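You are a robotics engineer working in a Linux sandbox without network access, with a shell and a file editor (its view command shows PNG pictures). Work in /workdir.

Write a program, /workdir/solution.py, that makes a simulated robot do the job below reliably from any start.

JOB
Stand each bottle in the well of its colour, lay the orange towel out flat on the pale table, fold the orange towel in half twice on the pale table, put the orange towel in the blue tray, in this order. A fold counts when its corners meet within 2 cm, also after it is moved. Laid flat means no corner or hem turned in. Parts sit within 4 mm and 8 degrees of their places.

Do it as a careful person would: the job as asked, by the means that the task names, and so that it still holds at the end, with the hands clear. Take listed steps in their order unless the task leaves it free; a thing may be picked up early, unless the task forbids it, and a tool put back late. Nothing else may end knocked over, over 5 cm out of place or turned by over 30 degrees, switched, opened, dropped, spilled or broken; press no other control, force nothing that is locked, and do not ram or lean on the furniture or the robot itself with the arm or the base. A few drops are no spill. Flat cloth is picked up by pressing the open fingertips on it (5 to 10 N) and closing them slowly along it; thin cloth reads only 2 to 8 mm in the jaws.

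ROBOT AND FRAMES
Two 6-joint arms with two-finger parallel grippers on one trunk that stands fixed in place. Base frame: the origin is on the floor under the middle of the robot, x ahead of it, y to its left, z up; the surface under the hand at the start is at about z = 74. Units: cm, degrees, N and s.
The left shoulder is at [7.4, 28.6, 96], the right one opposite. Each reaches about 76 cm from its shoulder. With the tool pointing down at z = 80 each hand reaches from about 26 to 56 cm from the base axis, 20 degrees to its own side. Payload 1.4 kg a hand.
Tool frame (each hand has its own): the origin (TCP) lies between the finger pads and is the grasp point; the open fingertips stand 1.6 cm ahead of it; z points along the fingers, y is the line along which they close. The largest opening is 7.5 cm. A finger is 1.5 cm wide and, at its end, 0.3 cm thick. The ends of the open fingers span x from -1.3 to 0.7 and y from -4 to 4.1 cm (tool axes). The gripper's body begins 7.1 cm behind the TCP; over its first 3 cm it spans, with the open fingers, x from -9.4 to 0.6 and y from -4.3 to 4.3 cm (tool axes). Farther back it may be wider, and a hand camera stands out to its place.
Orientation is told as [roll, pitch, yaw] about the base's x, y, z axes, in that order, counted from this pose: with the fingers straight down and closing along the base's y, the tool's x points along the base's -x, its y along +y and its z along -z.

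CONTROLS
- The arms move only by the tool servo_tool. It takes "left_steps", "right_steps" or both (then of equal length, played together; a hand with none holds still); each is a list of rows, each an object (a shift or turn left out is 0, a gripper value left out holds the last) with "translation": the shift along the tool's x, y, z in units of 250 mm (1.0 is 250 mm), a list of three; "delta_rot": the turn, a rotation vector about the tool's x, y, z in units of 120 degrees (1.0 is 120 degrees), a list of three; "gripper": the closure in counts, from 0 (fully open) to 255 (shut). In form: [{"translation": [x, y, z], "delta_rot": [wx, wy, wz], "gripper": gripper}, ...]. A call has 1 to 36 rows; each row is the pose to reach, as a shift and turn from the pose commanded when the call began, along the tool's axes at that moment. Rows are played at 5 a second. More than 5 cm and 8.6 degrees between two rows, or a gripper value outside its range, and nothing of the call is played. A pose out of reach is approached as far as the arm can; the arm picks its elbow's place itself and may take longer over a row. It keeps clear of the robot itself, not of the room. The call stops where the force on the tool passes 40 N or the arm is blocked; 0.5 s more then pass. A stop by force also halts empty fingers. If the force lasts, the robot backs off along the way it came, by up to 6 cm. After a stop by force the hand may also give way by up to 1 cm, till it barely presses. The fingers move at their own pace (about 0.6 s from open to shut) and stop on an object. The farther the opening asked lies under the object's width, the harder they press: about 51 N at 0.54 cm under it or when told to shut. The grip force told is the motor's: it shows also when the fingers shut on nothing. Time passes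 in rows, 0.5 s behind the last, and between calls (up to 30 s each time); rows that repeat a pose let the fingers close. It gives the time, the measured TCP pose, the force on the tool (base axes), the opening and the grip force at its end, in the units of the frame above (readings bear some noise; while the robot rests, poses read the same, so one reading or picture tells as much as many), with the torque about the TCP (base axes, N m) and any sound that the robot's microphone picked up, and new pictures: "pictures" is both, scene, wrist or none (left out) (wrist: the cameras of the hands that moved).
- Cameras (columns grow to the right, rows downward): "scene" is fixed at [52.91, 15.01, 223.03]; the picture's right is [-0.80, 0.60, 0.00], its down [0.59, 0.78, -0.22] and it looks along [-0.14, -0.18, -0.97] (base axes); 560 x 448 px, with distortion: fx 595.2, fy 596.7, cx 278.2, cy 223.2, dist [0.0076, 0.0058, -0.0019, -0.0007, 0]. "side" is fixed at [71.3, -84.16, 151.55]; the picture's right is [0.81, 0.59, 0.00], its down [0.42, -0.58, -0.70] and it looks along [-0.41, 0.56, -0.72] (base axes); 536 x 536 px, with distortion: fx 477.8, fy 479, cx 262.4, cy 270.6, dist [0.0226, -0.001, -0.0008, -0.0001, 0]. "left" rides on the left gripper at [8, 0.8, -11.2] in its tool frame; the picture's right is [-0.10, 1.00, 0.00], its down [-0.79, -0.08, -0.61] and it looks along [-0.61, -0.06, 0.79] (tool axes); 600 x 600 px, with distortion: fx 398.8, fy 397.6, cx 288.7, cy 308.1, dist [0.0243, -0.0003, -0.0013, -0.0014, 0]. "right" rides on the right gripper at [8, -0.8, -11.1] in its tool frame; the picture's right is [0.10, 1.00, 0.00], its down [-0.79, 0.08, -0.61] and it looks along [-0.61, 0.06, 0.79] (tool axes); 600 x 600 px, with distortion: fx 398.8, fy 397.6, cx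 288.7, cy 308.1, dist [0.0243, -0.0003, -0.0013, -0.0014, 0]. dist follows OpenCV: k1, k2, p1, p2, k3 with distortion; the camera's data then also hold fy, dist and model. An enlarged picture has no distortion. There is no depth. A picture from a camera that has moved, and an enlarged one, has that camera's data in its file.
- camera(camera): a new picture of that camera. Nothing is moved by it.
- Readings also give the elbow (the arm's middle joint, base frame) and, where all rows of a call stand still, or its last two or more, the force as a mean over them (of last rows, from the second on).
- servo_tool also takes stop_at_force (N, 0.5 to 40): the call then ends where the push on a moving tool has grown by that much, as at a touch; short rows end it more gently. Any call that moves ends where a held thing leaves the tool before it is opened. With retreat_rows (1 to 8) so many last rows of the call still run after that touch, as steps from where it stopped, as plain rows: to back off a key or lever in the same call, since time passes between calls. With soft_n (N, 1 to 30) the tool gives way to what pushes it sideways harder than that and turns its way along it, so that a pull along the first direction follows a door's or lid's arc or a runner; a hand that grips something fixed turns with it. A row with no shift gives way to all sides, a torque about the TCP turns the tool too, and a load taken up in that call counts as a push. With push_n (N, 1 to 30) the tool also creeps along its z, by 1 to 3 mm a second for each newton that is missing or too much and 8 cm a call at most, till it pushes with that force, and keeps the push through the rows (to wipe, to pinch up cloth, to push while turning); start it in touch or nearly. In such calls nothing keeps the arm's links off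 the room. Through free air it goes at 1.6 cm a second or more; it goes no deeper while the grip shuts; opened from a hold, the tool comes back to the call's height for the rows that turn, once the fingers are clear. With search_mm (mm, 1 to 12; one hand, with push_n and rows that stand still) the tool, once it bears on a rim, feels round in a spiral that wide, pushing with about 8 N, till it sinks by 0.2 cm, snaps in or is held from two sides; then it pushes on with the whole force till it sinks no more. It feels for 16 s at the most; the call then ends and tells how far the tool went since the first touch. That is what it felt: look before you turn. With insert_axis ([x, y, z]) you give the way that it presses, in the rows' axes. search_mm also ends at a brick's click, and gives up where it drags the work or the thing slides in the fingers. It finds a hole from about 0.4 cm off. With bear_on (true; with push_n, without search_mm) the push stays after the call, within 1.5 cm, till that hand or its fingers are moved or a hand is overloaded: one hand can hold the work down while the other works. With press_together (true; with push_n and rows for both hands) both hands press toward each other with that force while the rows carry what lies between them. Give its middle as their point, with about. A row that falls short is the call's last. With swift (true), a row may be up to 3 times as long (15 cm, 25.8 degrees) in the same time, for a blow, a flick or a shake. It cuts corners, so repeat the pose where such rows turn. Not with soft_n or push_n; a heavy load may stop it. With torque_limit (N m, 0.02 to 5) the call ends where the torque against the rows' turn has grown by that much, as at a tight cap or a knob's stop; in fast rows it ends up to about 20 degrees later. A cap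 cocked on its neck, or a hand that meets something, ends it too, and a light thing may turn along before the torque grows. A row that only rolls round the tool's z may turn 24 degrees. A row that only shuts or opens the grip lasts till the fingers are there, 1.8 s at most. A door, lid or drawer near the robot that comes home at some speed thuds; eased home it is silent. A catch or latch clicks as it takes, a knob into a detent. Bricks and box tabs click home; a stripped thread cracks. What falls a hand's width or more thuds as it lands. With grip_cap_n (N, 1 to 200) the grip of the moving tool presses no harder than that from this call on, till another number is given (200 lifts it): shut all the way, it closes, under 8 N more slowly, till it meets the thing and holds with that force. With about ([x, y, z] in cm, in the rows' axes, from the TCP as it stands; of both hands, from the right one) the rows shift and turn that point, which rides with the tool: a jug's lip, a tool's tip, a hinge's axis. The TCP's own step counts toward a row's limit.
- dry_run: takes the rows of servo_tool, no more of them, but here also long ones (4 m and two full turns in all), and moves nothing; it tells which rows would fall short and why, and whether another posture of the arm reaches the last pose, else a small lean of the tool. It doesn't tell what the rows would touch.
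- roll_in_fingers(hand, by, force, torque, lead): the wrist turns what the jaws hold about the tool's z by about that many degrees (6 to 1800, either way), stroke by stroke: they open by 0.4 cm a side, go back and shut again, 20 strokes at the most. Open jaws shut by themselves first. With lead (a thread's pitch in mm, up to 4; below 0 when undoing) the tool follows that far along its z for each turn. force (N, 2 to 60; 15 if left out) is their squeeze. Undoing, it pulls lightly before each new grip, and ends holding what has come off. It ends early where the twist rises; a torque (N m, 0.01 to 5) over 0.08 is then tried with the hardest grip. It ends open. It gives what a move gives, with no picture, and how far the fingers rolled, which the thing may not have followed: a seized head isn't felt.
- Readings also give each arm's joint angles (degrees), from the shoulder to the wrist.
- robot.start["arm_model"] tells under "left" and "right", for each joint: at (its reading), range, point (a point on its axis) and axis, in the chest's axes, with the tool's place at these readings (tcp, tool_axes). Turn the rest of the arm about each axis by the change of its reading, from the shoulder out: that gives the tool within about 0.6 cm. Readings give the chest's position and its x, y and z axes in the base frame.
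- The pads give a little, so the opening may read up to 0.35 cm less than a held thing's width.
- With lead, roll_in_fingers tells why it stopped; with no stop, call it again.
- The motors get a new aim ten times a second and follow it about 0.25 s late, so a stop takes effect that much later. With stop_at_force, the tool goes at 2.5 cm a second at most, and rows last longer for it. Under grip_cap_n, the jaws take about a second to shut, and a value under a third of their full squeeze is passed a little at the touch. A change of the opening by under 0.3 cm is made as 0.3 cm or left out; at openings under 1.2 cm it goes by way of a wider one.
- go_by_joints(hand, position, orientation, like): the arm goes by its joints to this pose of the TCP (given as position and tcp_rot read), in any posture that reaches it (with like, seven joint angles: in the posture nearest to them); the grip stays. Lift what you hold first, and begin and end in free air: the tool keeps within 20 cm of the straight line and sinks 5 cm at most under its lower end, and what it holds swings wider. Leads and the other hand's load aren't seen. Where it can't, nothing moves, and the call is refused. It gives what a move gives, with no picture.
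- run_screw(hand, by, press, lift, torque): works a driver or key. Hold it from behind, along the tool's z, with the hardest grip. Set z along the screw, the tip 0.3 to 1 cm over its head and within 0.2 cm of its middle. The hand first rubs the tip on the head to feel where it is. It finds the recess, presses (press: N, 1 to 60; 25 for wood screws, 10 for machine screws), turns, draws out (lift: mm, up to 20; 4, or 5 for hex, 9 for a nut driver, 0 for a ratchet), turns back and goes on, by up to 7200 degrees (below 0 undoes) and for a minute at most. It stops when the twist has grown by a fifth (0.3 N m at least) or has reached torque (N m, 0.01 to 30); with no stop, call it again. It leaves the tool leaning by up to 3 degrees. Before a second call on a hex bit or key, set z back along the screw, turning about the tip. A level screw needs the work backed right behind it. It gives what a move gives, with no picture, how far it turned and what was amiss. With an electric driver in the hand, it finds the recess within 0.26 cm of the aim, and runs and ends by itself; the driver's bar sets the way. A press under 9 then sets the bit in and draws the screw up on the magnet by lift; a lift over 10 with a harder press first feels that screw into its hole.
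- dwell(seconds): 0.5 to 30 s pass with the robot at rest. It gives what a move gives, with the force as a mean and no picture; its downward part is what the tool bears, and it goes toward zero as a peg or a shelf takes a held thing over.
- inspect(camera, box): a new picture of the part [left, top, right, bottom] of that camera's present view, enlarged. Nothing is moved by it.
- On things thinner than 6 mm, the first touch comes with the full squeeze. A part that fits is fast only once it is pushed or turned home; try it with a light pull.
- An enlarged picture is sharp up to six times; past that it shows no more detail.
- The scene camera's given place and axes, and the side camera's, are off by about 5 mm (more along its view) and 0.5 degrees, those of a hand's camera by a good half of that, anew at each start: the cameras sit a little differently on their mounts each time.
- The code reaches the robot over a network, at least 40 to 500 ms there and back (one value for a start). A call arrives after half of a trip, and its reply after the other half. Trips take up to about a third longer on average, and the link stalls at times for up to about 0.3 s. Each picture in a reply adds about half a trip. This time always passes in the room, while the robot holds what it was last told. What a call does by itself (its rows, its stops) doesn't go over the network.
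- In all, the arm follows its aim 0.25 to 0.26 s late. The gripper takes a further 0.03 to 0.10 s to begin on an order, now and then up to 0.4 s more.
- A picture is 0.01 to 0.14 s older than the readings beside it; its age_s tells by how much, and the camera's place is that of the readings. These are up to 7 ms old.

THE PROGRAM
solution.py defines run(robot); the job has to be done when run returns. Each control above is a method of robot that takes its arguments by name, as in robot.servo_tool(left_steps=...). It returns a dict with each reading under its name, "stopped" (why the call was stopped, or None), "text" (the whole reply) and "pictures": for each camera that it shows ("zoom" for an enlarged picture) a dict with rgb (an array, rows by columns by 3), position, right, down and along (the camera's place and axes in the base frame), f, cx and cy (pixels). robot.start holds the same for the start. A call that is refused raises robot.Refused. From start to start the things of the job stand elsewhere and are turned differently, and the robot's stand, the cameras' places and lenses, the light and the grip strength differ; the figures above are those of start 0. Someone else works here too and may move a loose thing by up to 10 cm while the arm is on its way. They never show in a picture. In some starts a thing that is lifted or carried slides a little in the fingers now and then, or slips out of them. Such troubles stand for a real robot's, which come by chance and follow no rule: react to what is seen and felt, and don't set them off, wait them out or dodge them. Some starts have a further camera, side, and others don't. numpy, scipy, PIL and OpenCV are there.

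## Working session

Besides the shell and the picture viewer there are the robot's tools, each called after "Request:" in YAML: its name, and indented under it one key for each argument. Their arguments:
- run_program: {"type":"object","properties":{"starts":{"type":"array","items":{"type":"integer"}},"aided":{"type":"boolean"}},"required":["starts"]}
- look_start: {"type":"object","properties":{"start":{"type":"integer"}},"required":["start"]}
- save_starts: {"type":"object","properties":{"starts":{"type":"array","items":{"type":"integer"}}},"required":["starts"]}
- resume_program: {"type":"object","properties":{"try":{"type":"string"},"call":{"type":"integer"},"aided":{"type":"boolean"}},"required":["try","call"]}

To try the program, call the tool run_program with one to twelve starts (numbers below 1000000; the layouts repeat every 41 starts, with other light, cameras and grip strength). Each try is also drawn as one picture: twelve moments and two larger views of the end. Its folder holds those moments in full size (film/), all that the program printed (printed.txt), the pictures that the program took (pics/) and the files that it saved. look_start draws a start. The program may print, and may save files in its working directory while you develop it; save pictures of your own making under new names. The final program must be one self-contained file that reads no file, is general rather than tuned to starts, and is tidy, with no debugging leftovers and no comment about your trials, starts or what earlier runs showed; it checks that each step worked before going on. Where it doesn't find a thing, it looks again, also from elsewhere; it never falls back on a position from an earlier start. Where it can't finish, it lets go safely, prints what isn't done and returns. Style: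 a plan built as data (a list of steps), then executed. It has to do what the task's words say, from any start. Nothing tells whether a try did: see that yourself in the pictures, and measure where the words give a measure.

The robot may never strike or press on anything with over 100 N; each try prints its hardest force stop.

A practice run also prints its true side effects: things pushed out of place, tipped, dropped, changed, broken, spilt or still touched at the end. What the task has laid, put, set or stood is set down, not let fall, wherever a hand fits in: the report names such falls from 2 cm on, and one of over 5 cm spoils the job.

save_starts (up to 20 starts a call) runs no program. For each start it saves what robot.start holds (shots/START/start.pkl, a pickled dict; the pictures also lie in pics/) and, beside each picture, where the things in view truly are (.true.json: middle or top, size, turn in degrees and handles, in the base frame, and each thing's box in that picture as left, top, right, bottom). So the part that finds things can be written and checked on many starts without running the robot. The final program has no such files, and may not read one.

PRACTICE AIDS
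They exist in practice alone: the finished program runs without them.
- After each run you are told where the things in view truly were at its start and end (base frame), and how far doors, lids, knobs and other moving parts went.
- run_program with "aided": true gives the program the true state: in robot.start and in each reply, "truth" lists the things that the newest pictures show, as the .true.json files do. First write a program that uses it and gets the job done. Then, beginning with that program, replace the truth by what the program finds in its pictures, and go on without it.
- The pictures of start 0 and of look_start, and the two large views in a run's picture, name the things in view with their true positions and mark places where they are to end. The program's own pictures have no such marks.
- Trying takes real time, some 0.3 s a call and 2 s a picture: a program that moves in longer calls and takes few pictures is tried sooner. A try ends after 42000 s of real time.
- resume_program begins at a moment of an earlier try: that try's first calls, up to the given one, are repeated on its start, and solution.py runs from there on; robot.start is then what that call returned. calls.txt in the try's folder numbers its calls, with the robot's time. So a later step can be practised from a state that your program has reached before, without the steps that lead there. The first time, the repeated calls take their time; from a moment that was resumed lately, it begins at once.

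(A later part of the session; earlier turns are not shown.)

```bash
cd /workdir; cat src/p7_cloth.py src/p6_towel_see.py
```

```text
# ---------------------------------------------------------------- handling cloth

EMPTY_JAWS = 0.03
SPLAY = 36.0
TILTS = combinations(*[range(-105, 106, 15)] * 3).T
TILTS = TILTS[norm(TILTS) <= 106]
PLATE_BERTH = OWN_BODY[0]._replace(rounding=1.5)

# One finger pins the cloth at the anchor. The other starts outside it, lower by the tilt, and
# sweeps along the bearing inward. Without drift, both sweep toward each other.
Pinch = namedtuple("Pinch", "anchor inward opening tilt drift", defaults=[1])


def best_pair(poses, costs):
    """The least cost for one or both hands, and the pose or row of poses that each takes for it."""
    if len(poses) == 1:
        (hand, total), = costs.items()
        return total.min(), {hand: chosen(poses[hand], total.argmin())}
    few = {hand: np.argsort(costs[hand])[:90] for hand in HANDS}
    (left, radii), (right, _) = (arm_balls(hand, chosen(poses[hand], few[hand]), HAND_ROOM)
                                 for hand in HANDS)
    gap = norm(left[:, None, ..., :7, None, :] - right[..., None, :7, :]) - radii[:7, None] - radii[:7]
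    total = (costs["left"][few["left"], None] + costs["right"][few["right"]]
             + tightness(gap.reshape(*gap.shape[:2], -1).min(-1)))
    picks = np.unravel_index(total.argmin(), total.shape)
    return total.min(), {hand: chosen(poses[hand], few[hand][k]) for hand, k in zip(HANDS, picks)}


def to_inner_finger(pinch, R):
    return R[..., 1] * np.sign(R[..., 1] @ heading(pinch.inward))[..., None]


def closed_to(pinch, pose, width):
    """The pose at which jaws that have closed to this width keep to the anchor and to the table."""
    drift = pinch.drift * (pinch.opening - width) / 2
    return shifted(pose, drift * to_inner_finger(pinch, pose.R) * [1, 1, -1])


def plan_pinches(rig, pinches, obstacles, freedom, then=None, yaws=(90, -90), leans=range(-30, 43, 6),
                 play=20):
    """The cost and the hands' poses for their pinches.

    freedom tells how far the jaws may turn. then gives each hand a motion that is to follow, and
    play how far they may turn during that.
    """
    off, flip, lean = combinations(freedom * np.arange(-2, 3) / 1.5, yaws, leans)
    poses, costs, obstacles = {}, {}, obstacles + [PLATE_BERTH]
    for hand, pinch in pinches.items():
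        R = (attitude(pinch.inward + flip + off, 0, -np.sign(flip) * pinch.tilt)
             @ turn_by(np.outer(lean, [0, -1, 0])))
        tips = pinch.anchor - pinch.opening / 2 * to_inner_finger(pinch, R)
        # A leaning finger stands on one corner of its end.
        tips += 0.5 * R[..., 0] * np.clip(3 * R[:, 2:, 0], -1, 1)
        poses[hand] = low = tip_pose(tips, R)
        other = rig.arms[opposite(hand)].aim if len(pinches) == 1 else None
        costs[hand] = (off / freedom) ** 2 + (lean / 25) ** 2 + sum(
            awkwardness(rig, hand, pose, obstacles, opening, other) / 2.5 for pose, opening in (
                (aloft(low), pinch.opening), (shifted(low, 7 * UP), pinch.opening),
                (low, pinch.opening), (closed_to(pinch, low, 1.0), 1.0)))
        if then:
            later = awkwardness(rig, hand, joined(then[hand], low), obstacles)
            change = np.hypot(np.subtract.outer(off + flip, off + flip), np.subtract.outer(lean, lean))
            costs[hand] += np.minimum((later + (change / play) ** 2).min(1), 30)
    return best_pair(poses, costs)


def hover(rig, poses, obstacles, opening):
    """Bring open hands a little over their poses, from above."""
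    approach(rig, {hand: aloft(pose) for hand, pose in poses.items()}, obstacles, opening=opening)
    rig.travel({hand: [shifted(pose, z * UP) for z in (7, 5)] for hand, pose in poses.items()})


def gather(rig, hand, pinch, pose):
    """Press open fingertips on the cloth, and close them along it."""
    widths = np.r_[[pinch.opening] * 4, np.arange(pinch.opening, 1.2, -0.5), 0]
    # Rows in which a hand stands still would each wait for the fingers.
    way = {hand: [shifted(closed_to(pinch, pose, width), 0.12 * (1 - k % 2) * pose.R[:, 0])
                  for k, width in enumerate(widths)]}
    pressing = {"push_n": 6, "insert_axis": (-UP @ pose.R).tolist()}
    stopped = rig.move(way, opening=widths, **pressing)
    if stopped and rig.arms[hand].opening > pinch.opening - 1:
        stopped = rig.move(way, opening=widths, loaded=True)
    if stopped:
        rig.set_jaws([hand], 0.0, **pressing)


def pinch_cloth(rig, pinches, poses):
    """Pinch cloth up from above; gives where each hand's inner finger came down on it."""
    rig.travel({hand: [shifted(pose, z * UP) for z in (2.5, 1, 0)] for hand, pose in poses.items()},
               loaded=True)
    pinned = {hand: pinches[hand].anchor + rig.arms[hand].pose.p - pose.p for hand, pose in poses.items()}
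    for hand, pose in poses.items():
        gather(rig, hand, pinches[hand], pose)
    dbg("dragged", [rig.arms[h].tip - pinned[h] for h in poses])  #dbg
    rig.travel({hand: [Pose(rig.arms[hand].pose.p + 3.5 * UP, pose.R)]
                for hand, pose in poses.items()}, speed=8)
    check_hold(rig, poses)
    return pinned


def holding(rig):
    return [hand for hand, arm in rig.arms.items() if EMPTY_JAWS < arm.opening < 3]


def check_hold(rig, hands):
    for hand in hands:
        if hand not in holding(rig):
            raise Trouble(f"the {hand} hand holds no cloth")


def pursue(rig, ways, **options):
    """Lead hands through their waypoints, going on where a pose between two of them falls short."""
    hand = next(iter(ways))
    for _ in range(4):
        path = stacked([rig.arms[hand].aim] + ways[hand]).p
        stopped = rig.move(ways, **options)
        if stopped != OUT_OF_REACH:
            break
        away = norm(path - rig.arms[hand].pose.p)
        passed = np.argmin(away[:-1] + away[1:] - norm(np.diff(path, axis=0)))
        ways = {name: way[passed:] for name, way in ways.items()}
    return stopped


def carry(rig, stations, obstacles, pitching=0.5, **options):
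    """Lead held cloth through stations.

    A station is ({hand: the fingertip's place with the tool's axes}, how far these may turn).
    pitching is what a turn about the line between the hands costs, as against other turns.
    """
    poses = {hand: arm.aim for hand, arm in rig.arms.items()}
    ways, obstacles = {hand: [] for hand in stations[0][0]}, obstacles + [PLATE_BERTH]
    for tips, freedom in stations:
        between = unit(tips["left"].p - tips["right"].p) if len(tips) > 1 else np.zeros(3)
        tilts = TILTS @ turn("z", -bearing(between))
        turned = (norm(tilts) ** 2 + (pitching - 1) * (tilts @ between) ** 2) / freedom ** 2
        choices, costs = {}, {}
        for hand, tip in tips.items():
            choices[hand] = tip_pose(tip.p, turn_by(tilts) @ tip.R)
            motion = norm(inverse(hand, choices[hand]) - inverse(hand, poses[hand]))
            other = None if len(tips) > 1 else poses[opposite(hand)]
            costs[hand] = (turned + (motion / 120) ** 2
                           + awkwardness(rig, hand, choices[hand], obstacles, other=other))
        cost, best = best_pair(choices, costs)
        dbg("  carry", [(h[0], tips[h].p, turn_vector(best[h].R @ tips[h].R.T).round()) for h in tips], cost)  #dbg
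        if np.isinf(cost):
            raise Trouble("the cloth cannot be carried there")
        poses.update(best)
        for hand in tips:
            ways[hand].append(best[hand])
    stopped = pursue(rig, ways, loaded=len(ways) > 1, **options)
    if stopped and (stopped == OUT_OF_REACH or "stop_at_force" not in options):
        raise Trouble(stopped)
    check_hold(rig, ways)


def station(yaws, line, ahead, height, span, splay, freedom, lean=0.0):
    """Hands over a line on the table; splay turns their jaws toward the corners' diagonals.

    ahead, height, splay and lean are for both hands alike, or pairs for the left and the right one.
    """
    rows = np.transpose(np.broadcast_arrays(ahead, [span / 2, -span / 2], height, splay, lean))
    return {hand: Pose(placed(line, row[:3]),
                       line.R @ turn("y", -row[4]) @ attitude(yaws[hand] + HANDS[hand] * row[3]))
            for hand, row in zip(HANDS, rows) if hand in yaws}, freedom


def paired(hand, own, other):
    """A hand's own value and the other hand's, as a pair for the left and the right one."""
    return (own, other) if hand == "left" else (other, own)


def yaw_to_cloth(pinch, pose):
    return 90 * np.sign(wrapped(yaw_of(pose.R) - pinch.inward))


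def let_go(rig, outward, obstacles, dabs=()):
    """Open the jaws with the inner fingers at rest, and leave each the way that its hem points.

    On their way these fingers dab the hem down, at the given distances.
    """
    aims, widths = {hand: rig.arms[hand].aim for hand in outward}, np.arange(1.5, 5.6)

    def leg(hand, width, along, rise):
        aim = aims[hand]
        drift = aim.R[:, 1] * np.sign(aim.R[:, 1] @ outward[hand])
        pose = shifted(aim, drift * (width - 0.5) / 2 + along * outward[hand] + rise * UP)
        lowest = placed(pose, FINGERTIP)[2] - abs(drift[2]) * width / 2
        return shifted(pose, max(TABLE_Z + 0.9 - lowest, 0) * UP)

    def room_along(hand, way):
        return min(clearance(hand, stacked(way), obstacles + [PLATE_BERTH], widths[-1]).min(), 0.3)

    rig.move({hand: [leg(hand, w, 0, 0) for w in widths] for hand in aims}, opening=widths, loaded=True)
    # A hem that is to be dabbed at its very end is first left free to spring open.
    path = [(0, 2.2), (dabs[0] - 1, 1)] if dabs and dabs[0] > 1 else []
    path += [(at + 0.2 * k, rise) for at in dabs for k, rise in enumerate((0.2, -1.1, -1.1, 0.3))]
    path += [(dabs[-1] + 1, 2), (dabs[-1] + 1.2, 4)] if dabs else [(0.6, 0.3), (1, 2), (1.5, 4)]
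    rig.move({hand: max(([leg(hand, widths[-1], share * along, rise) for along, rise in path]
                         for share in (1, 0.5, 0)), key=partial(room_along, hand)) for hand in aims},
             speed=8, loaded=True)
    raise_hands(rig, obstacles, outward)


# ---------------------------------------------------------------- seeing the towel

TOWEL_LENGTH, TOWEL_WIDTH, LAYER = 44.8, 29.8, 0.6
# Points of the outline, anticlockwise and a quarter of a cm apart, and which of them are truly
# the towel's edge rather than that of the picture or of an arm.
Outline = namedtuple("Outline", "points sure")
# inward halves the corner; flaw is near 0 where it is square and sharp, with straight sides.
Corner = namedtuple("Corner", "point inward angle flaw")
# Corners and sides run anticlockwise from the near left; ragged is the outline's distance from them.
Sheet = namedtuple("Sheet", "pose corners sides ragged")


def find_towel(view, hidden, height=LAYER):
    """The towel's outline in a view; hidden tells which points of the table cannot be seen."""
    orange = coloured(view, "orange")
    parts = patches(morph(mask_from_above(view, orange, TABLE), cv2.MORPH_OPEN, 3), 900)
    if not parts:
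        raise Trouble("the orange towel is not in sight")
    extent = TABLE.point(np.argwhere(parts[0]))
    grid = Grid(extent.min(0) - 5, extent.max(0) + 5, 0.08)
    mask = morph(mask_from_above(view, orange, grid, TABLE_Z + 0.7 * height), cv2.MORPH_OPEN, 2)
    points = traced(mask, grid)
    beside = points + 0.7 * unit(np.cross(np.roll(points, -2, 0) - np.roll(points, 2, 0), UP))
    on_wood = minimum_filter1d(sample(wooden(view), view.pixel(beside)), 7, mode="wrap") > 0.9
    return Outline(points, view.shows(points, 4) & (on_wood | ~hidden(points)))


def traced(mask, grid):
    contours = cv2.findContours(mask.astype(np.uint8), cv2.RETR_EXTERNAL, cv2.CHAIN_APPROX_NONE)[0]
    if not contours:
        raise Trouble("the orange towel cannot be made out")
    points = smoothed(grid.point(max(contours, key=cv2.contourArea)[:, 0, ::-1]), 2)
    along = np.r_[0, np.cumsum(norm(np.diff(points, axis=0)))]
    return np.stack([np.interp(np.arange(0, along[-1], 0.25), along, v) for v in points.T], -1)


def sharp_edges(shade, step):
    """How much more a picture changes across a short line than it does round about."""
    offsets, rises = at_height(step * (np.indices((31, 31)).T - 15), 0), []
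    for facing in range(0, 180, 12):
        across, along, _ = (offsets @ turn("z", facing)).T
        kernels = (across * np.exp(-(across / width) ** 2 - (along / 0.7) ** 2) for width in (0.13, 0.45))
        fine, broad = (cv2.filter2D(shade, -1, kernel / np.sum(kernel * across)) for kernel in kernels)
        rises.append(np.minimum(abs(fine), (fine - broad) * np.sign(fine)))
    return np.max(rises, axis=0)


def find_top(view, outline, height):
    """The outline of the towel's top layer, whose edges shade the layers under it."""
    grid, z = Grid(outline.points.min(0) - 2, outline.points.max(0) + 2, 0.08), TABLE_Z + height
    cloth = mask_from_above(view, coloured(view, "orange"), grid, z)
    green = view.from_above(view.rgb[..., 1].astype(np.float32), grid, z)
    edges = sharp_edges(np.log(green + 10), grid.step)
    plain = morph(cloth & (edges < 2.4 * np.median(edges[cloth])), cv2.MORPH_ERODE, 3)
    points = traced(morph((patches(plain) or [plain])[0], cv2.MORPH_DILATE, 6) & cloth, grid)
    return Outline(points, view.shows(points, 4))


def smoothed(loop, sigma):
    return gaussian_filter1d(loop, sigma, axis=0, mode="wrap")


def area_within(points):
    return np.cross(points, np.roll(points, -1, 0))[:, 2].sum() / 2


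def find_corners(outline):
    """All places where the outline juts out."""
    loop = smoothed(outline.points, 1.2)
    near, middle, far = (np.array([np.roll(loop, -k, 0), np.roll(loop, k, 0)]) for k in (4, 10, 16))
    sides = unit(far - near)
    angle = (bearing(sides[1]) - bearing(sides[0])) % 360
    bent = norm(np.cross(middle - near, sides)).sum(0)
    blunt = norm(np.cross(outline.points - near, sides)).sum(0)
    flaw = ((angle - 88) / 15) ** 2 + (bent / 0.2) ** 2 + (np.maximum(blunt - 0.25, 0) / 0.3) ** 2
    jut = (bearing(middle[1] - loop) - bearing(middle[0] - loop)) % 360
    peaks = ((jut == minimum_filter1d(jut, 21, mode="wrap")) & (jut < 155)
             & minimum_filter1d(outline.sure, 17, mode="wrap"))
    inward = unit(np.cross(UP, middle[0] - middle[1]))
    return [Corner(outline.points[k], inward[k], angle[k], flaw[k]) for k in np.flatnonzero(peaks)]


def sight_lowest(view):
    """The line of sight to the lowest point of the hanging towel, if that is in view."""
    mask = morph(coloured(view, "orange"), cv2.MORPH_OPEN, 3)
    for part in patches(mask, 1500):
        rays = unit(view.ray(np.argwhere(part)[:, ::-1]))
        if rays[:, 2].max() > 0.4:
            dbg_lowest(view, mask, unit(rays[rays[:, 2] < rays[:, 2].min() + 0.015].mean(0)))  #dbg
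            return view.pose.p, unit(rays[rays[:, 2] < rays[:, 2].min() + 0.015].mean(0))
    return None


def crossing(sights, guess):
    """The point nearest to lines of sight, and by how much they miss it; guess settles what they leave open."""
    def misses(point):
        return np.array([np.cross(point - eye, ray) for eye, ray in sights])

    point = least_squares(lambda point: np.append(misses(point), 0.06 * (point - guess)[:2]), guess).x
    return point, norm(misses(point)).max()


def edge_between(left, right):
    """A frame in the middle of an edge, with its y toward the left end."""
    return frame(at_height((left + right) / 2, TABLE_Z), bearing(left - right) - 90)


def fit_sheet(outline):
    """The four-sided figure that is nearest to an outline."""
    facing = (cv2.minAreaRect(outline.points[:, :2].astype(np.float32))[2] + 45) % 90 - 45
    corners = outline.points[(outline.points @ heading(facing + 135 + 90 * np.arange(4)).T).argmax(0)]
    sides = np.roll(corners, -1, 0) - corners
    inside = np.cross(unit(sides), outline.points[:, None] - corners)[..., 2].min(1)
    facing = bearing(sides[1] - sides[3] + np.cross(UP, sides[0] - sides[2]))
    return Sheet(frame(corners.mean(0), facing), corners, norm(sides), abs(inside).max())


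def find_far_edge(outline, near, width):
    """The frame of the edge that stays on the table while the one at near is lifted."""
    points = outline.points[outline.sure]
    points = points[local(near, points)[:, 0] > 12]
    if len(points) < 40:
        raise Trouble("the towel's far edge is not in sight")
    guess = Pose(placed(near, [np.percentile(local(near, points)[:, 0], 85), 0, 0]), near.R)
    points = points[local(guess, points)[:, 0] > -9]
    spread = np.array([5, 2, 0, 0, 0, 8])

    def misses(values):
        seen = local(moved(guess, values * spread), points)
        return np.r_[np.maximum(seen[:, 0], abs(seen[:, 1]) - width / 2) / 0.3, values]

    return moved(guess, spread * least_squares(misses, np.zeros(6), loss="soft_l1").x)


# Outward from the folded towel's corners: left and right of the hems, and left of the first crease.
OUTWARD = np.array([[1, 1], [1, -1], [-1, 1]])


def hem_frame(outline):
    """The folded towel's frame, whose x points out over the hems.

    These lie first ahead, then to the right, and after the second fold to the right or behind.
    """
    sheet = fit_sheet(outline)
    ways = bearing(sheet.pose.R[:, 0]) + np.arange(0, 360, 90)
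    likely = heading(-45 if sheet.sides.mean() > TOWEL_LENGTH / 2 else -135)
    depths = np.tile(sheet.sides[[1, 0]] + sheet.sides[[3, 2]], 2) / 2
    doubt = abs(depths - TOWEL_LENGTH / 2) - heading(ways) @ likely
    return frame(sheet.pose.p, ways[doubt.argmin()])


def corner_reach(points, hems, radius=1.0):
    """How far points reach outward at each corner, along both axes of the folded towel."""
    seen = local(hems, points)[:, :2] * OUTWARD[:, None]
    return np.array([q[norm(q - q[q.sum(1).argmax()]) < radius].max(0) for q in seen])
```

```bash
cd /workdir; cat src/dbg.py; cat src/p3_calibrate.py; cat dev/v.py; cat dev/s2.py
```

```text
# ---- development only
import pickle, traceback, sys, time
np.set_printoptions(precision=2, suppress=True, linewidth=220)
_LOG = open('log.txt', 'w', buffering=1)
_S = dict(n=0, t=0, truth={}, views=0, last=None)
def _f(x): return round(float(x), 2) if isinstance(x, (float, np.floating)) else x
def dbg(*a): print('[%d %.0fs]' % (_S['n'], _S['t']), *map(_f, a), file=_LOG)
def dbg_move(rig, hand, goal, reply, options):
    arm = rig.arms[hand]
    dbg('   mv', hand[0], 'tip', arm.tip, 'err', arm.read.p - goal.p, norm(turn_vector(goal.R.T @ arm.read.R)), 'F', arm.force, 'w', arm.opening, options or '', reply['stopped'] or '',
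        [l for l in reply['text'].split('\n') if not l.startswith(('left_', 'right_', 'chest', 'time', 'left joints', 'right joints', 'stopped in'))] or '')
def dbg_view(rig, view, name):
    _S['views'] += 1
    view.id = _S['n']
    with open('views.pkl', 'ab') as f:
        pickle.dump(dict(n=_S['n'], name=name, jpg=cv2.imencode('.jpg', view.rgb, [1, 97, cv2.IMWRITE_JPEG_SAMPLING_FACTOR, cv2.IMWRITE_JPEG_SAMPLING_FACTOR_444])[1], K=view.K, pose=tuple(view.pose), balance=view.balance, truth=dict(_S['truth']),
                         tools={h: tuple(a.pose) for h, a in rig.arms.items()}, openings={h: a.opening for h, a in rig.arms.items()}), f)
def dbg_img(name, rgb): cv2.imwrite('d%03d_%s.jpg' % (_S['n'], name), np.ascontiguousarray(rgb[..., ::-1]))
def truth(name): return _S['truth'].get(name)
def _take_truth(reply):
    for t in reply.get('truth') or []: _S['truth'][t['name']] = t
_call = Rig.call
def _logged(self, control, **k):
    _S['n'] += 1
    reply = _call(self, control, **k)
    _S['t'] = reply.get('time', _S['t']); _S['last'] = reply
    _take_truth(reply)
    return reply
Rig.call = _logged
def save_cal(rig):
    pickle.dump(dict(errors={h: a.errors for h, a in rig.arms.items()}, scene=tuple(rig.scene.pose), balance=rig.balance), open('cal.pkl', 'wb'))
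def dbg_bottle(view, mask, pose, room):
    im = view.rgb.copy(); im[morph(mask, cv2.MORPH_GRADIENT, 1) & mask] = (0, 255, 255)
    cv2.polylines(im, [cv2.convexHull(np.round(view.pixel(placed(pose, BOTTLE))).astype(np.int32))], True, (255, 0, 255), 1)
    for w in WELLS: cv2.polylines(im, [np.round(np.clip(view.pixel(placed(room.holder.pose, w + circle(2.125))), -9000, 9000)).astype(np.int32)], True, (0, 0, 0), 1)
    dbg_img('b', im)

def _true_towel():
    t = truth('orange towel')
    if not t: return ''
    c = np.array(t['own_corners'])
    return ('TRUE', c.ravel(), 'top', t['top_z'], 'open', t['lies_open'], 'gaps03,12,01,23', np.array([norm((c[a] - c[b])[:2]) for a, b in ((0, 3), (1, 2), (0, 1), (2, 3))]))
def dbg_towel(room):
    s = fit_sheet(room.towel)
    dbg('TOWEL area', area_within(room.towel.points), 'at', s.pose.p[:2], bearing(s.pose.R[:, 0]), 'sides', s.sides, 'ragged', s.ragged, 'flaws', [round(c.flaw, 1).item() for c in find_corners(room.towel)])
    dbg('     ', *_true_towel())
    if room.top is not None:
        H = hem_frame(room.towel); dbg('TOP', area_within(room.top.points) / area_within(room.towel.points), *(corner_reach(room.towel.points, H, 2.6) - corner_reach(room.top.points, H)), room.layers, room.gap)
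PICS = False
def dbg_side(rig, r=24):
    if not PICS or _S.get('side') is False: return
    try:
        if 'side' not in _S: _S['side'] = rig.call('camera', camera='side')['pictures']['side']
        p = np.mean([rig.arms[h].tip for h in holding(rig) or HANDS], axis=0); p[2] = (p[2] + 74) / 2
        v = View.of(_S['side']); px = v.pixel(p + circle(r)); c = px.mean(0); s = max(np.ptp(px, axis=0).max() / 2, 45)
        c = np.clip(c, s, np.array(v.rgb.shape[1::-1]) - s)
        dbg_img('side', rig.call('inspect', camera='side', box=[int(c[0] - s), int(c[1] - s), int(c[0] + s), int(c[1] + s)])['pictures']['zoom']['rgb'])
        dbg('     ', *_true_towel())
    except Trouble: _S['side'] = False
def dbg_hold(rig, side=False):
    if not PICS: return
    for h in holding(rig): rig.hand_view(h)
    if side: dbg_side(rig, 18)
    else: dbg('     ', *_true_towel())
CAP = 900
class Capped(Exception): pass
def dbg_cap(more=0):
    if _S['t'] > CAP + more: raise Capped
_run, _calibrate = run, calibrate
def calibrate(rig, room): _calibrate(rig, room); save_cal(rig)
def run(robot):
    _take_truth(robot.start)
    try: _run(robot)
    except Capped: print('capped')
def dbg_lowest(view, mask, ray):
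    im = view.rgb.copy(); im[morph(mask, cv2.MORPH_GRADIENT, 1) & mask] = (0, 255, 255)
    cv2.circle(im, tuple(int(v) for v in view.pixel(view.pose.p + 20 * ray)), 9, (255, 0, 255), 2)
    dbg_img('low', im[::-1, ::-1])
# ---------------------------------------------------------------- calibration

GRAIN_GRID = Grid((16, -45), (88, 55), 0.125)
WOOD = np.array([170.0, 140.0, 98.0])
# Reach from the shoulder, swing toward the middle, height, lean and spin of the hands.
CALIBRATION_STATIONS = [(29, 30, 94, -5, 55), (41, 20, 91, -6, 45), (57, 15, 95, 35, -10),
                        (42, 18, 92, 15, -65), (31, 15, 96, 10, -20)]


def wood_grain(view, reach=300.0):
    """The bare table in a view from above: its grain, where that shows, and its colour."""
    flat = view.from_above(view.rgb, GRAIN_GRID).astype(np.float32)
    soft = blurred(flat, 1.5) + 1
    red, yellow = np.log(soft[..., 0] / soft[..., 1]), np.log(soft[..., 1] / soft[..., 2])
    bare = (soft[..., 1] > 25) & (red > 0.03) & (red < 0.5) & (yellow > 0.12) & (yellow < 0.85)
    bare &= hull_mask(bare.shape, GRAIN_GRID.pixel(view.pose.p + circle(reach)))
    if bare.sum() < 100:
        return 0 * red, bare, None
    bare &= (abs(red - np.median(red[bare])) < 0.1) & (abs(yellow - np.median(yellow[bare])) < 0.2)
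    colour = np.median(soft[bare], axis=0)
    bare = morph(bare, cv2.MORPH_ERODE, 3)

    def mean(image, sigma):
        return blurred(image * bare, sigma) / (blurred(bare, sigma) + 1e-4)

    light = np.log(flat.mean(2) + 5)
    grain = mean(light, 0.9) - mean(light, 3)
    return bare * grain / np.sqrt(mean(grain ** 2, 5) + 1e-5), bare, colour


def match_grain(chart, view, search):
    """Pairs of table points: where the view puts a patch of grain, and where the chart has it."""
    half = 20
    grain, bare, _ = wood_grain(view, 1.5 * (view.pose.p[2] - TABLE_Z))
    usable = cv2.blur((bare & (chart != 0)).astype(np.float32), (2 * half + 1,) * 2) > 0.75
    wide = half + search
    pairs = []
    for i, j in itertools.product(*(range(wide, n - wide, 24) for n in chart.shape)):
        if not usable[i, j]:
            continue
        score = cv2.matchTemplate(chart[i - wide:i + wide + 1, j - wide:j + wide + 1],
                                  grain[i - half:i + half + 1, j - half:j + half + 1],
                                  cv2.TM_CCOEFF_NORMED)
        a, b = np.unravel_index(score.argmax(), score.shape)
        if score[a, b] > 0.4 and min(a, b) > 0 and max(a, b) < 2 * search:
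            fine = [0.5 * (s[0] - s[2]) / (s[0] - 2 * s[1] + s[2] - 1e-9)
                    for s in (score[a - 1:a + 2, b], score[a, b - 1:b + 2])]
            pairs.append([(i, j), (i + a - search + fine[0], j + b - search + fine[1])])
    return GRAIN_GRID.point(np.reshape(pairs, (-1, 2, 2)))


def locate_camera(chart, view):
    """The pose at which a hand camera's view fits the chart of the grain, or None."""
    view = View(view.rgb, view.K, view.pose)
    for search, tolerance, share in ((40, 0.3, 0.0), (10, 0.15, 0.3), (4, 0.15, 0.55)):
        pairs = match_grain(chart, view, search)
        if len(pairs) < 10:
            return None
        H, agree = cv2.findHomography(pairs[:, 0, :2], pairs[:, 1, :2], cv2.RANSAC, tolerance)
        if H is None or agree.sum() < max(8 + 20 * share, share * len(pairs)):
            return None
        pairs = pairs[agree[:, 0] > 0]

        def misfit(change):
            rays = (pairs[:, 0] - view.pose.p) @ turn_by(change[3:]).T
            eye = view.pose.p + change[:3]
            miss = eye + rays * (TABLE_Z - eye[2]) / rays[:, 2:] - pairs[:, 1]
            return np.r_[miss[:, :2].ravel() / 0.04, change / [1, 1, 1, 3, 3, 3]]

        change = least_squares(misfit, np.zeros(6), loss="soft_l1").x
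        view.pose = Pose(view.pose.p + change[:3], turn_by(change[3:]) @ view.pose.R)
    return view.pose


def recharted(pose, change):
    """A pose after the chart is shifted, turned and scaled (in per cent) on the table."""
    middle, R = np.array([45.0, 0.0, TABLE_Z]), turn("z", change[2])
    return Pose(middle + (pose.p - middle) @ R.T * (1 + change[3] / 100) + at_height(change, 0),
                R @ pose.R)


def fit_errors(rig, sightings):
    """Set the arms' errors from (read tool pose, seen camera pose) pairs; gives the chart's."""
    known = {hand: [stacked(poses) for poses in zip(*pairs)]
             for hand, pairs in sightings.items() if pairs}

    def misfit(values):
        terms = [values[:4] / [1.8, 1.8, 1.3, 0.6]]
        for (hand, arm), errors in zip(rig.arms.items(), values[4:].reshape(2, -1)):
            terms.append((errors - USUAL_ERRORS) / ERROR_SPREAD)
            if hand in known:
                model = arm.camera_pose(known[hand][0], errors)
                seen = recharted(known[hand][1], values[:4])
                miss = np.c_[(seen.p - model.p) / 0.1,
                             turn_vector(seen.R @ model.R.transpose(0, 2, 1)) / 0.22]
                terms.append((miss / (1 + (norm(miss)[:, None] / 6) ** 2) ** 0.3).ravel())
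        return np.concatenate(terms)

    values = np.concatenate([np.zeros(4)] + [arm.errors for arm in rig.arms.values()])
    values = least_squares(misfit, values, max_nfev=15).x
    for arm, errors in zip(rig.arms.values(), values[4:].reshape(2, -1)):
        arm.errors = errors
    dbg("calibration", [len(s) for s in sightings.values()], values[:4], "cost", np.sum(misfit(values) ** 2))  #dbg
    return values[:4]


def chart_table(rig):
    """The grain of the table as the scene camera sees it."""
    tiles = [wood_grain(rig.look_around(np.array([x, y, TABLE_Z]), 24))
             for x, y in itertools.product((38, 66), (-15, 22))]
    colours = [colour for _, _, colour in tiles if colour is not None]
    if not colours:
        raise Trouble("the table is not in the picture")
    rig.balance["scene"] = WOOD / np.mean(colours, axis=0)
    cover = np.maximum(sum(bare.astype(int) for _, bare, _ in tiles), 1)
    return (sum(grain for grain, _, _ in tiles) / cover).astype(np.float32)


def calibrate(rig, room):
    """Find how the arms and the cameras truly lie, and the cameras' colour casts."""
    rig.travel({hand: [Pose(np.clip(arm.aim.p, [0, -30, 96], [60, 30, 130]), arm.aim.R)]
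                for hand, arm in rig.arms.items()})
    clear_view(rig, Grid((26, -30), (70, 35), 6).points(), [])
    chart = chart_table(rig)
    sightings, colours = {hand: [] for hand in HANDS}, {hand: [] for hand in HANDS}
    change = np.zeros(4)
    for visit, (reach, inward, z, lean, spin) in enumerate(2 * CALIBRATION_STATIONS):
        again = visit >= len(CALIBRATION_STATIONS)
        if again and min(map(len, sightings.values())) >= 4:
            break
        approach(rig, {hand: Pose(at_height(shoulder(hand) + (reach + 2 * again)
                                            * heading(-side * inward), z),
                                  attitude(-side * inward, lean) @ turn("z", -side * spin))
                       for hand, side in HANDS.items()}, [], opening=0.0, rest=1)
        for hand, arm in rig.arms.items():
            view = rig.hand_view(hand)
            view.pose = recharted(view.pose, -change)
            seen = locate_camera(chart, view)
            if seen is not None and norm(turn_vector(seen.R @ view.pose.R.T)) < 12:
                sightings[hand].append((arm.read, seen))
                colours[hand].append(wood_grain(view, 45)[2])
        change = fit_errors(rig, sightings)
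    if min(map(len, sightings.values())) < 2:
        raise Trouble("the hand cameras could not be matched to the scene camera")
    rig.scene.pose = recharted(rig.scene.pose, change)
    for hand in HANDS:
        rig.balance[hand] = WOOD / np.median(colours[hand], axis=0)
    room.calibrated = True


#!/usr/bin/env python3
# v.py run cols size first last [name]: views from views.pkl
import sys,glob,cv2
sys.path.insert(0,'/workdir/dev')
from common import *
def views(run):
    import sol
    out=[]
    with open(f'/workdir/runs/{run}/views.pkl','rb') as f:
        while True:
            try: d=pickle.load(f)
            except EOFError: break
            v=sol.View(cv2.imdecode(d['jpg'],1),d['K'],sol.Pose(*d['pose']));v.balance=d['balance'];v.n=d['n'];v.name=d['name'];v.truth=d['truth'];v.tools={h:sol.Pose(*p) for h,p in d['tools'].items()};v.openings=d['openings'];out.append(v)
    return out
if __name__=='__main__':
    a=sys.argv;V=[v for v in views(a[1]) if int(a[4])<=v.n<=int(a[5]) and (len(a)<7 or v.name in a[6:])]
    montage([v.rgb for v in V],int(a[2]),'/workdir/viz/a.jpg',[v.n for v in V],int(a[3]));print(len(V))
#!/usr/bin/env python3
# s2.py cols size run:first:last ... [-- names]
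import sys;sys.path.insert(0,'/workdir/dev')
from s import *
a=sys.argv[3:];names=a[a.index('--')+1:] if '--' in a else [];a=a[:a.index('--')] if '--' in a else a
I=[(r.split('start')[1]+':%d%s'%(n,k[0]),im) for r,f,l in (x.split(':') for x in a) for n,im,k in items(r,int(f),int(l),names)]
montage([i[1] for i in I],int(sys.argv[1]),'/workdir/viz/a.jpg',[i[0] for i in I],int(sys.argv[2]));print(len(I))
```

```bash
cd /workdir; sed -n 1,330p src/p1_base.py
```

```text
"""Stand five bottles in their wells, then flatten, fold and put away a towel.

All lengths are in cm and all angles in degrees, in the robot's base frame.
The arms are first calibrated against the scene camera, using the grain of the table.
run() then builds the plan as a list of steps and carries it out, checking each step.
"""
import contextlib
import itertools
from collections import Counter, namedtuple
from functools import partial

import cv2
import numpy as np
from scipy.ndimage import gaussian_filter1d, minimum_filter1d
from scipy.optimize import least_squares, linear_sum_assignment
from scipy.spatial.transform import Rotation

TABLE_Z = 74.0
UP = np.array([0.0, 0.0, 1.0])
HANDS = {"left": 1, "right": -1}
FINGERS_DOWN = np.diag([-1.0, 1.0, -1.0])
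FULL_OPENING = 7.5
FINGERTIP = np.array([-0.1, 0.0, 1.6])
WRIST = np.array([-4.4, 0.0, -16.63])
UPPER_ARM, FOREARM, FOREARM_BEND, WRIST_LINK = 26.4, 25.224, 13.76, 7.4
JOINT_RANGE = np.array([[-140, 140], [-88, 118], [20, 175], [-88, 88], [-88, 88], [-118, 118]])
# The wrist follows only while it is bent by no more than this beyond the elbow.
WRIST_OVER_ELBOW = 39.0
TRAVEL_Z = 88.0

Pose = namedtuple("Pose", "p R")


class Trouble(Exception):
    """An attempt did not go as planned."""


# ---------------------------------------------------------------- geometry

def turn(axes, degrees):
    return Rotation.from_euler(axes, degrees, degrees=True).as_matrix()


def turn_by(vector):
    turns = Rotation.from_rotvec(np.reshape(vector, (-1, 3)), degrees=True)
    return turns.as_matrix().reshape(*np.shape(vector), 3)


def turn_vector(matrix):
    return Rotation.from_matrix(matrix).as_rotvec(degrees=True)


def norm(v):
    return np.linalg.norm(v, axis=-1)


def unit(v):
    return np.asarray(v, float) / np.maximum(norm(v), 1e-9)[..., None]


def heading(degrees):
    a = np.radians(degrees)
    return np.stack([np.cos(a), np.sin(a), 0 * a], -1)


def bearing(v):
    return np.degrees(np.arctan2(v[..., 1], v[..., 0]))


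def wrapped(degrees):
    return (degrees + 180) % 360 - 180


def at_height(p, z):
    p = np.asarray(p, float)
    return np.stack([p[..., 0], p[..., 1], 0 * p[..., 0] + z], -1)


def attitude(yaw, lean=0.0, side=0.0):
    """Axes of a tool turned by yaw, whose fingers lean toward yaw and to the left of that."""
    yaw, lean, side = np.broadcast_arrays(yaw, lean, side)
    return (turn_by(yaw[..., None] * UP) @ turn_by(np.stack([side, -lean, 0 * yaw], -1))
            @ FINGERS_DOWN)


def yaw_of(R):
    M = R @ FINGERS_DOWN
    return np.degrees(np.arctan2(M[..., 1, 0] - M[..., 0, 1], M[..., 0, 0] + M[..., 1, 1]))


def combinations(*values):
    return np.array(list(itertools.product(*values)), float).T


def tip_pose(tip, R):
    return Pose(np.asarray(tip, float) - R @ FINGERTIP, R)


def frame(origin, facing):
    return Pose(np.asarray(origin, float), turn("z", facing))


def shifted(pose, by):
    return Pose(pose.p + by, pose.R)


def placed(pose, points):
    return pose.p + np.asarray(points, float) @ pose.R.T


def chosen(poses, index):
    return Pose(poses.p[index], poses.R[index])


def stacked(poses):
    return Pose(*map(np.array, zip(*poses)))


def local(pose, points):
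    return (points - pose.p) @ pose.R


def circle(radius, z=0.0, count=24):
    return radius * heading(np.arange(count) * 360 / count) + z * UP


def rectangle(length, width):
    return np.array([[1, 1, 0], [-1, 1, 0], [-1, -1, 0], [1, -1, 0]]) * [length / 2, width / 2, 0]


# ---------------------------------------------------------------- arm model

def shoulder(hand):
    return np.array([6.0, 30.0 * HANDS[hand], 96.0])


def skeleton(hand, q):
    """The elbow, the forearm's end, the wrist's motor and the tool's pose at joint angles q."""
    pitch = q[..., 1] + q[..., 2] + q[..., 3] - 180
    out = heading(q[..., 0])

    def link(length, degrees):
        a = np.radians(degrees)[..., None]
        return length * (np.sin(a) * out + np.cos(a) * UP)

    elbow = shoulder(hand) + 2 * out + link(UPPER_ARM, q[..., 1])
    end = elbow + link(FOREARM, q[..., 1] + q[..., 2] - FOREARM_BEND)
    wrist = end - link(WRIST_LINK, pitch)
    R = (turn_by(q[..., :1] * UP) @ turn_by(np.multiply.outer(pitch, [0, 1, 0]))
         @ turn_by(q[..., 4:5] * [1, 0, 0]) @ turn_by(q[..., 5:] * UP) @ FINGERS_DOWN)
    return elbow, end, wrist + link(6.3, pitch + 90), Pose(wrist - R @ WRIST, R)


def forward(hand, q):
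    return skeleton(hand, np.asarray(q, float))[3]


def inverse(hand, pose):
    """Joint angles for a pose; one that is too far away gives a straight elbow."""
    w = pose.p + pose.R @ WRIST - shoulder(hand)
    swing = bearing(w)
    M = turn_by(-swing[..., None] * UP) @ pose.R @ FINGERS_DOWN
    pitch = np.arctan2(M[..., 0, 2], M[..., 2, 2])
    tilt = -np.arcsin(np.clip(M[..., 1, 2], -1, 1))
    roll = np.arctan2(M[..., 1, 0], M[..., 1, 1])
    r = norm(w[..., :2]) + WRIST_LINK * np.sin(pitch) - 2
    z = w[..., 2] + WRIST_LINK * np.cos(pitch)
    cosine = (r * r + z * z - UPPER_ARM ** 2 - FOREARM ** 2) / (2 * UPPER_ARM * FOREARM)
    bend = np.arccos(np.clip(cosine, -1, 1))
    lift = np.arctan2(r, z) - np.arctan2(FOREARM * np.sin(bend), UPPER_ARM + FOREARM * np.cos(bend))
    bend = bend + np.radians(FOREARM_BEND)
    return np.degrees(np.stack(
        [np.radians(swing), lift, bend, np.pi + pitch - lift - bend, tilt, roll], -1))


def joint_slack(q):
    """Degrees left before the first joint comes to its end; below 0 is out of reach."""
    return np.minimum(np.minimum(q - JOINT_RANGE[:, 0], JOINT_RANGE[:, 1] - q).min(-1),
                      WRIST_OVER_ELBOW + q[..., 2] - q[..., 3])


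def joint_errors(q, errors):
    """True minus read joint angles: six zero offsets, and the sag of four joints."""
    lift, fore, pitch, tilt = np.radians(
        [q[..., 1], q[..., 1] + q[..., 2] - FOREARM_BEND, q[..., 1:4].sum(-1) - 180, q[..., 4]])
    lever = np.sin(fore) - 0.35 * np.sin(pitch)
    load = np.stack([0 * lift, (np.sin(lift) + lever) / 2, lever, -np.sin(pitch),
                     -np.sin(tilt) * np.cos(pitch), 0 * lift], -1)
    return errors[:6] + load * np.r_[0, errors[6:10], 0]


# Six joint offsets, four sags, and the shift and turn of the hand camera on its mount.
USUAL_ERRORS = np.r_[np.zeros(6), 0, 0.45, 0.55, 0.13, np.zeros(6)]
ERROR_SPREAD = np.r_[1.2, 0.7, 0.9, 2, 2, 2, [0.25] * 4, [0.22] * 3, [0.25] * 3]


class Arm:
    """One arm: converts between true poses and those that its motors read and are told."""

    def __init__(self, hand, reading):
        self.hand = hand
        self.errors = USUAL_ERRORS
        self.take(reading)
        self.told = self.read
        view = View.of(reading["pictures"][hand])
        self.mount = Pose(local(self.read, view.pose.p), self.read.R.T @ view.pose.R)
        self.camera = View(view.rgb, view.K, self.mount)

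    def take(self, reading):
        self.read = Pose(np.array(reading[self.hand + "_position"], float),
                         turn("xyz", reading[self.hand + "_tcp_rot"]) @ FINGERS_DOWN)
        self.opening = reading[self.hand + "_grip_width"]
        self.force = np.array(reading[self.hand + "_force"], float)

    def truly(self, pose, errors=None):
        q = inverse(self.hand, pose)
        return forward(self.hand, q + joint_errors(q, self.errors if errors is None else errors))

    def joints_for(self, pose):
        q = inverse(self.hand, pose)
        return q - joint_errors(q, self.errors)

    def slack(self, pose):
        return joint_slack(self.joints_for(pose))

    def command(self, pose):
        """The pose to tell the motors so that the tool truly comes to this one, or nearest."""
        q = self.joints_for(pose)
        bend = max(0, JOINT_RANGE[2, 0] - q[2], (q[3] - q[2] - WRIST_OVER_ELBOW) / 1.5)
        q[1:4] += [-bend / 2, bend, -bend / 2]
        return forward(self.hand, np.clip(q, *(JOINT_RANGE + [0.3, -0.3]).T))

    def camera_pose(self, read, errors):
        tool = self.truly(read, errors)
        return Pose(tool.p + tool.R @ (self.mount.p + errors[10:13]),
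                    tool.R @ turn_by(errors[13:16]) @ self.mount.R)

    @property
    def pose(self):
        return self.truly(self.read)

    @property
    def aim(self):
        return self.truly(self.told)

    @property
    def tip(self):
        return placed(self.pose, FINGERTIP)

    def between(self, a, b, fractions):
        """Poses on the way from a to b: straight where the joints allow it."""
        t = np.asarray(fractions)[:, None]
        line = a.p + t * (b.p - a.p)
        straight = Pose(line, a.R @ turn_by(t * turn_vector(a.R.T @ b.R)))
        qa, qb = inverse(self.hand, a), inverse(self.hand, b)
        swung = forward(self.hand, qa + t * (qb - qa))
        least = min(0.2, joint_slack(qa), joint_slack(qb)) - 0.1
        for way in (straight, Pose(line, swung.R)):
            if joint_slack(inverse(self.hand, way)).min() >= least:
                return way
        return swung


# ---------------------------------------------------------------- pictures

class Grid:
    """A level raster: its rows run along x and its columns along y."""

    def __init__(self, low, high, step):
        self.low, self.step = np.array(low[:2], float), step
        self.shape = tuple(np.ceil((np.array(high[:2]) - self.low) / step).astype(int))

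    @classmethod
    def around(cls, centre, radius, step):
        return cls(np.asarray(centre) - radius, np.asarray(centre) + radius, step)

    def point(self, cells, z=TABLE_Z):
        return at_height(self.low + self.step * np.asarray(cells, float), z)

    def points(self, z=TABLE_Z):
        return self.point(np.moveaxis(np.indices(self.shape), 0, -1), z)

    def corners(self, z=TABLE_Z):
        return self.point(np.array([[0, 0], [0, 1], [1, 1], [1, 0]]) * self.shape, z)

    def pixel(self, points):
        return ((np.asarray(points)[..., :2] - self.low) / self.step)[..., ::-1]


class View:
    """A picture freed of distortion, with the pose of its camera."""

    def __init__(self, rgb, K, pose):
        self.rgb, self.K, self.pose = rgb, K, pose
        self.balance = np.ones(3)

    @classmethod
    def of(cls, picture):
        K = np.array([[picture["f"], 0, picture["cx"]],
                      [0, picture.get("fy", picture["f"]), picture["cy"]], [0, 0, 1]], float)
        rgb = np.ascontiguousarray(picture["rgb"], np.uint8)
        if picture.get("dist") is not None:
            rgb = cv2.undistort(rgb, K, np.array(picture["dist"], float))
        axes = np.array([picture[k] for k in ("right", "down", "along")], float).T
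        return cls(rgb, K, Pose(np.array(picture["position"], float), axes))

    def pixel(self, points):
        seen = local(self.pose, np.asarray(points, float)) @ self.K.T
        return seen[..., :2] / np.maximum(seen[..., 2:], 1e-3)

    def ray(self, pixels):
        return at_height(pixels, 1) @ np.linalg.inv(self.K).T @ self.pose.R.T

    def point(self, pixels, z):
        ray = self.ray(pixels)
        return self.pose.p + ray * (z - self.pose.p[2]) / np.minimum(ray[..., 2:], -1e-3)

    def table_points(self):
        return self.point(np.indices(self.rgb.shape[1::-1]).T, TABLE_Z)

    def shows(self, points, border=0):
        px = self.pixel(points)
        return np.all((px >= border) & (px < np.array(self.rgb.shape[1::-1]) - 1 - border), -1)

    def from_above(self, image, grid, z=TABLE_Z):
        """The image, as it falls on a grid at height z."""
        H = self.K @ self.pose.R.T @ np.c_[[0, grid.step, 0], [grid.step, 0, 0],
                                           grid.point([0, 0], z) - self.pose.p]
        flat = cv2.warpPerspective(image, H, grid.shape[::-1],
                                   flags=cv2.INTER_LINEAR | cv2.WARP_INVERSE_MAP)
```

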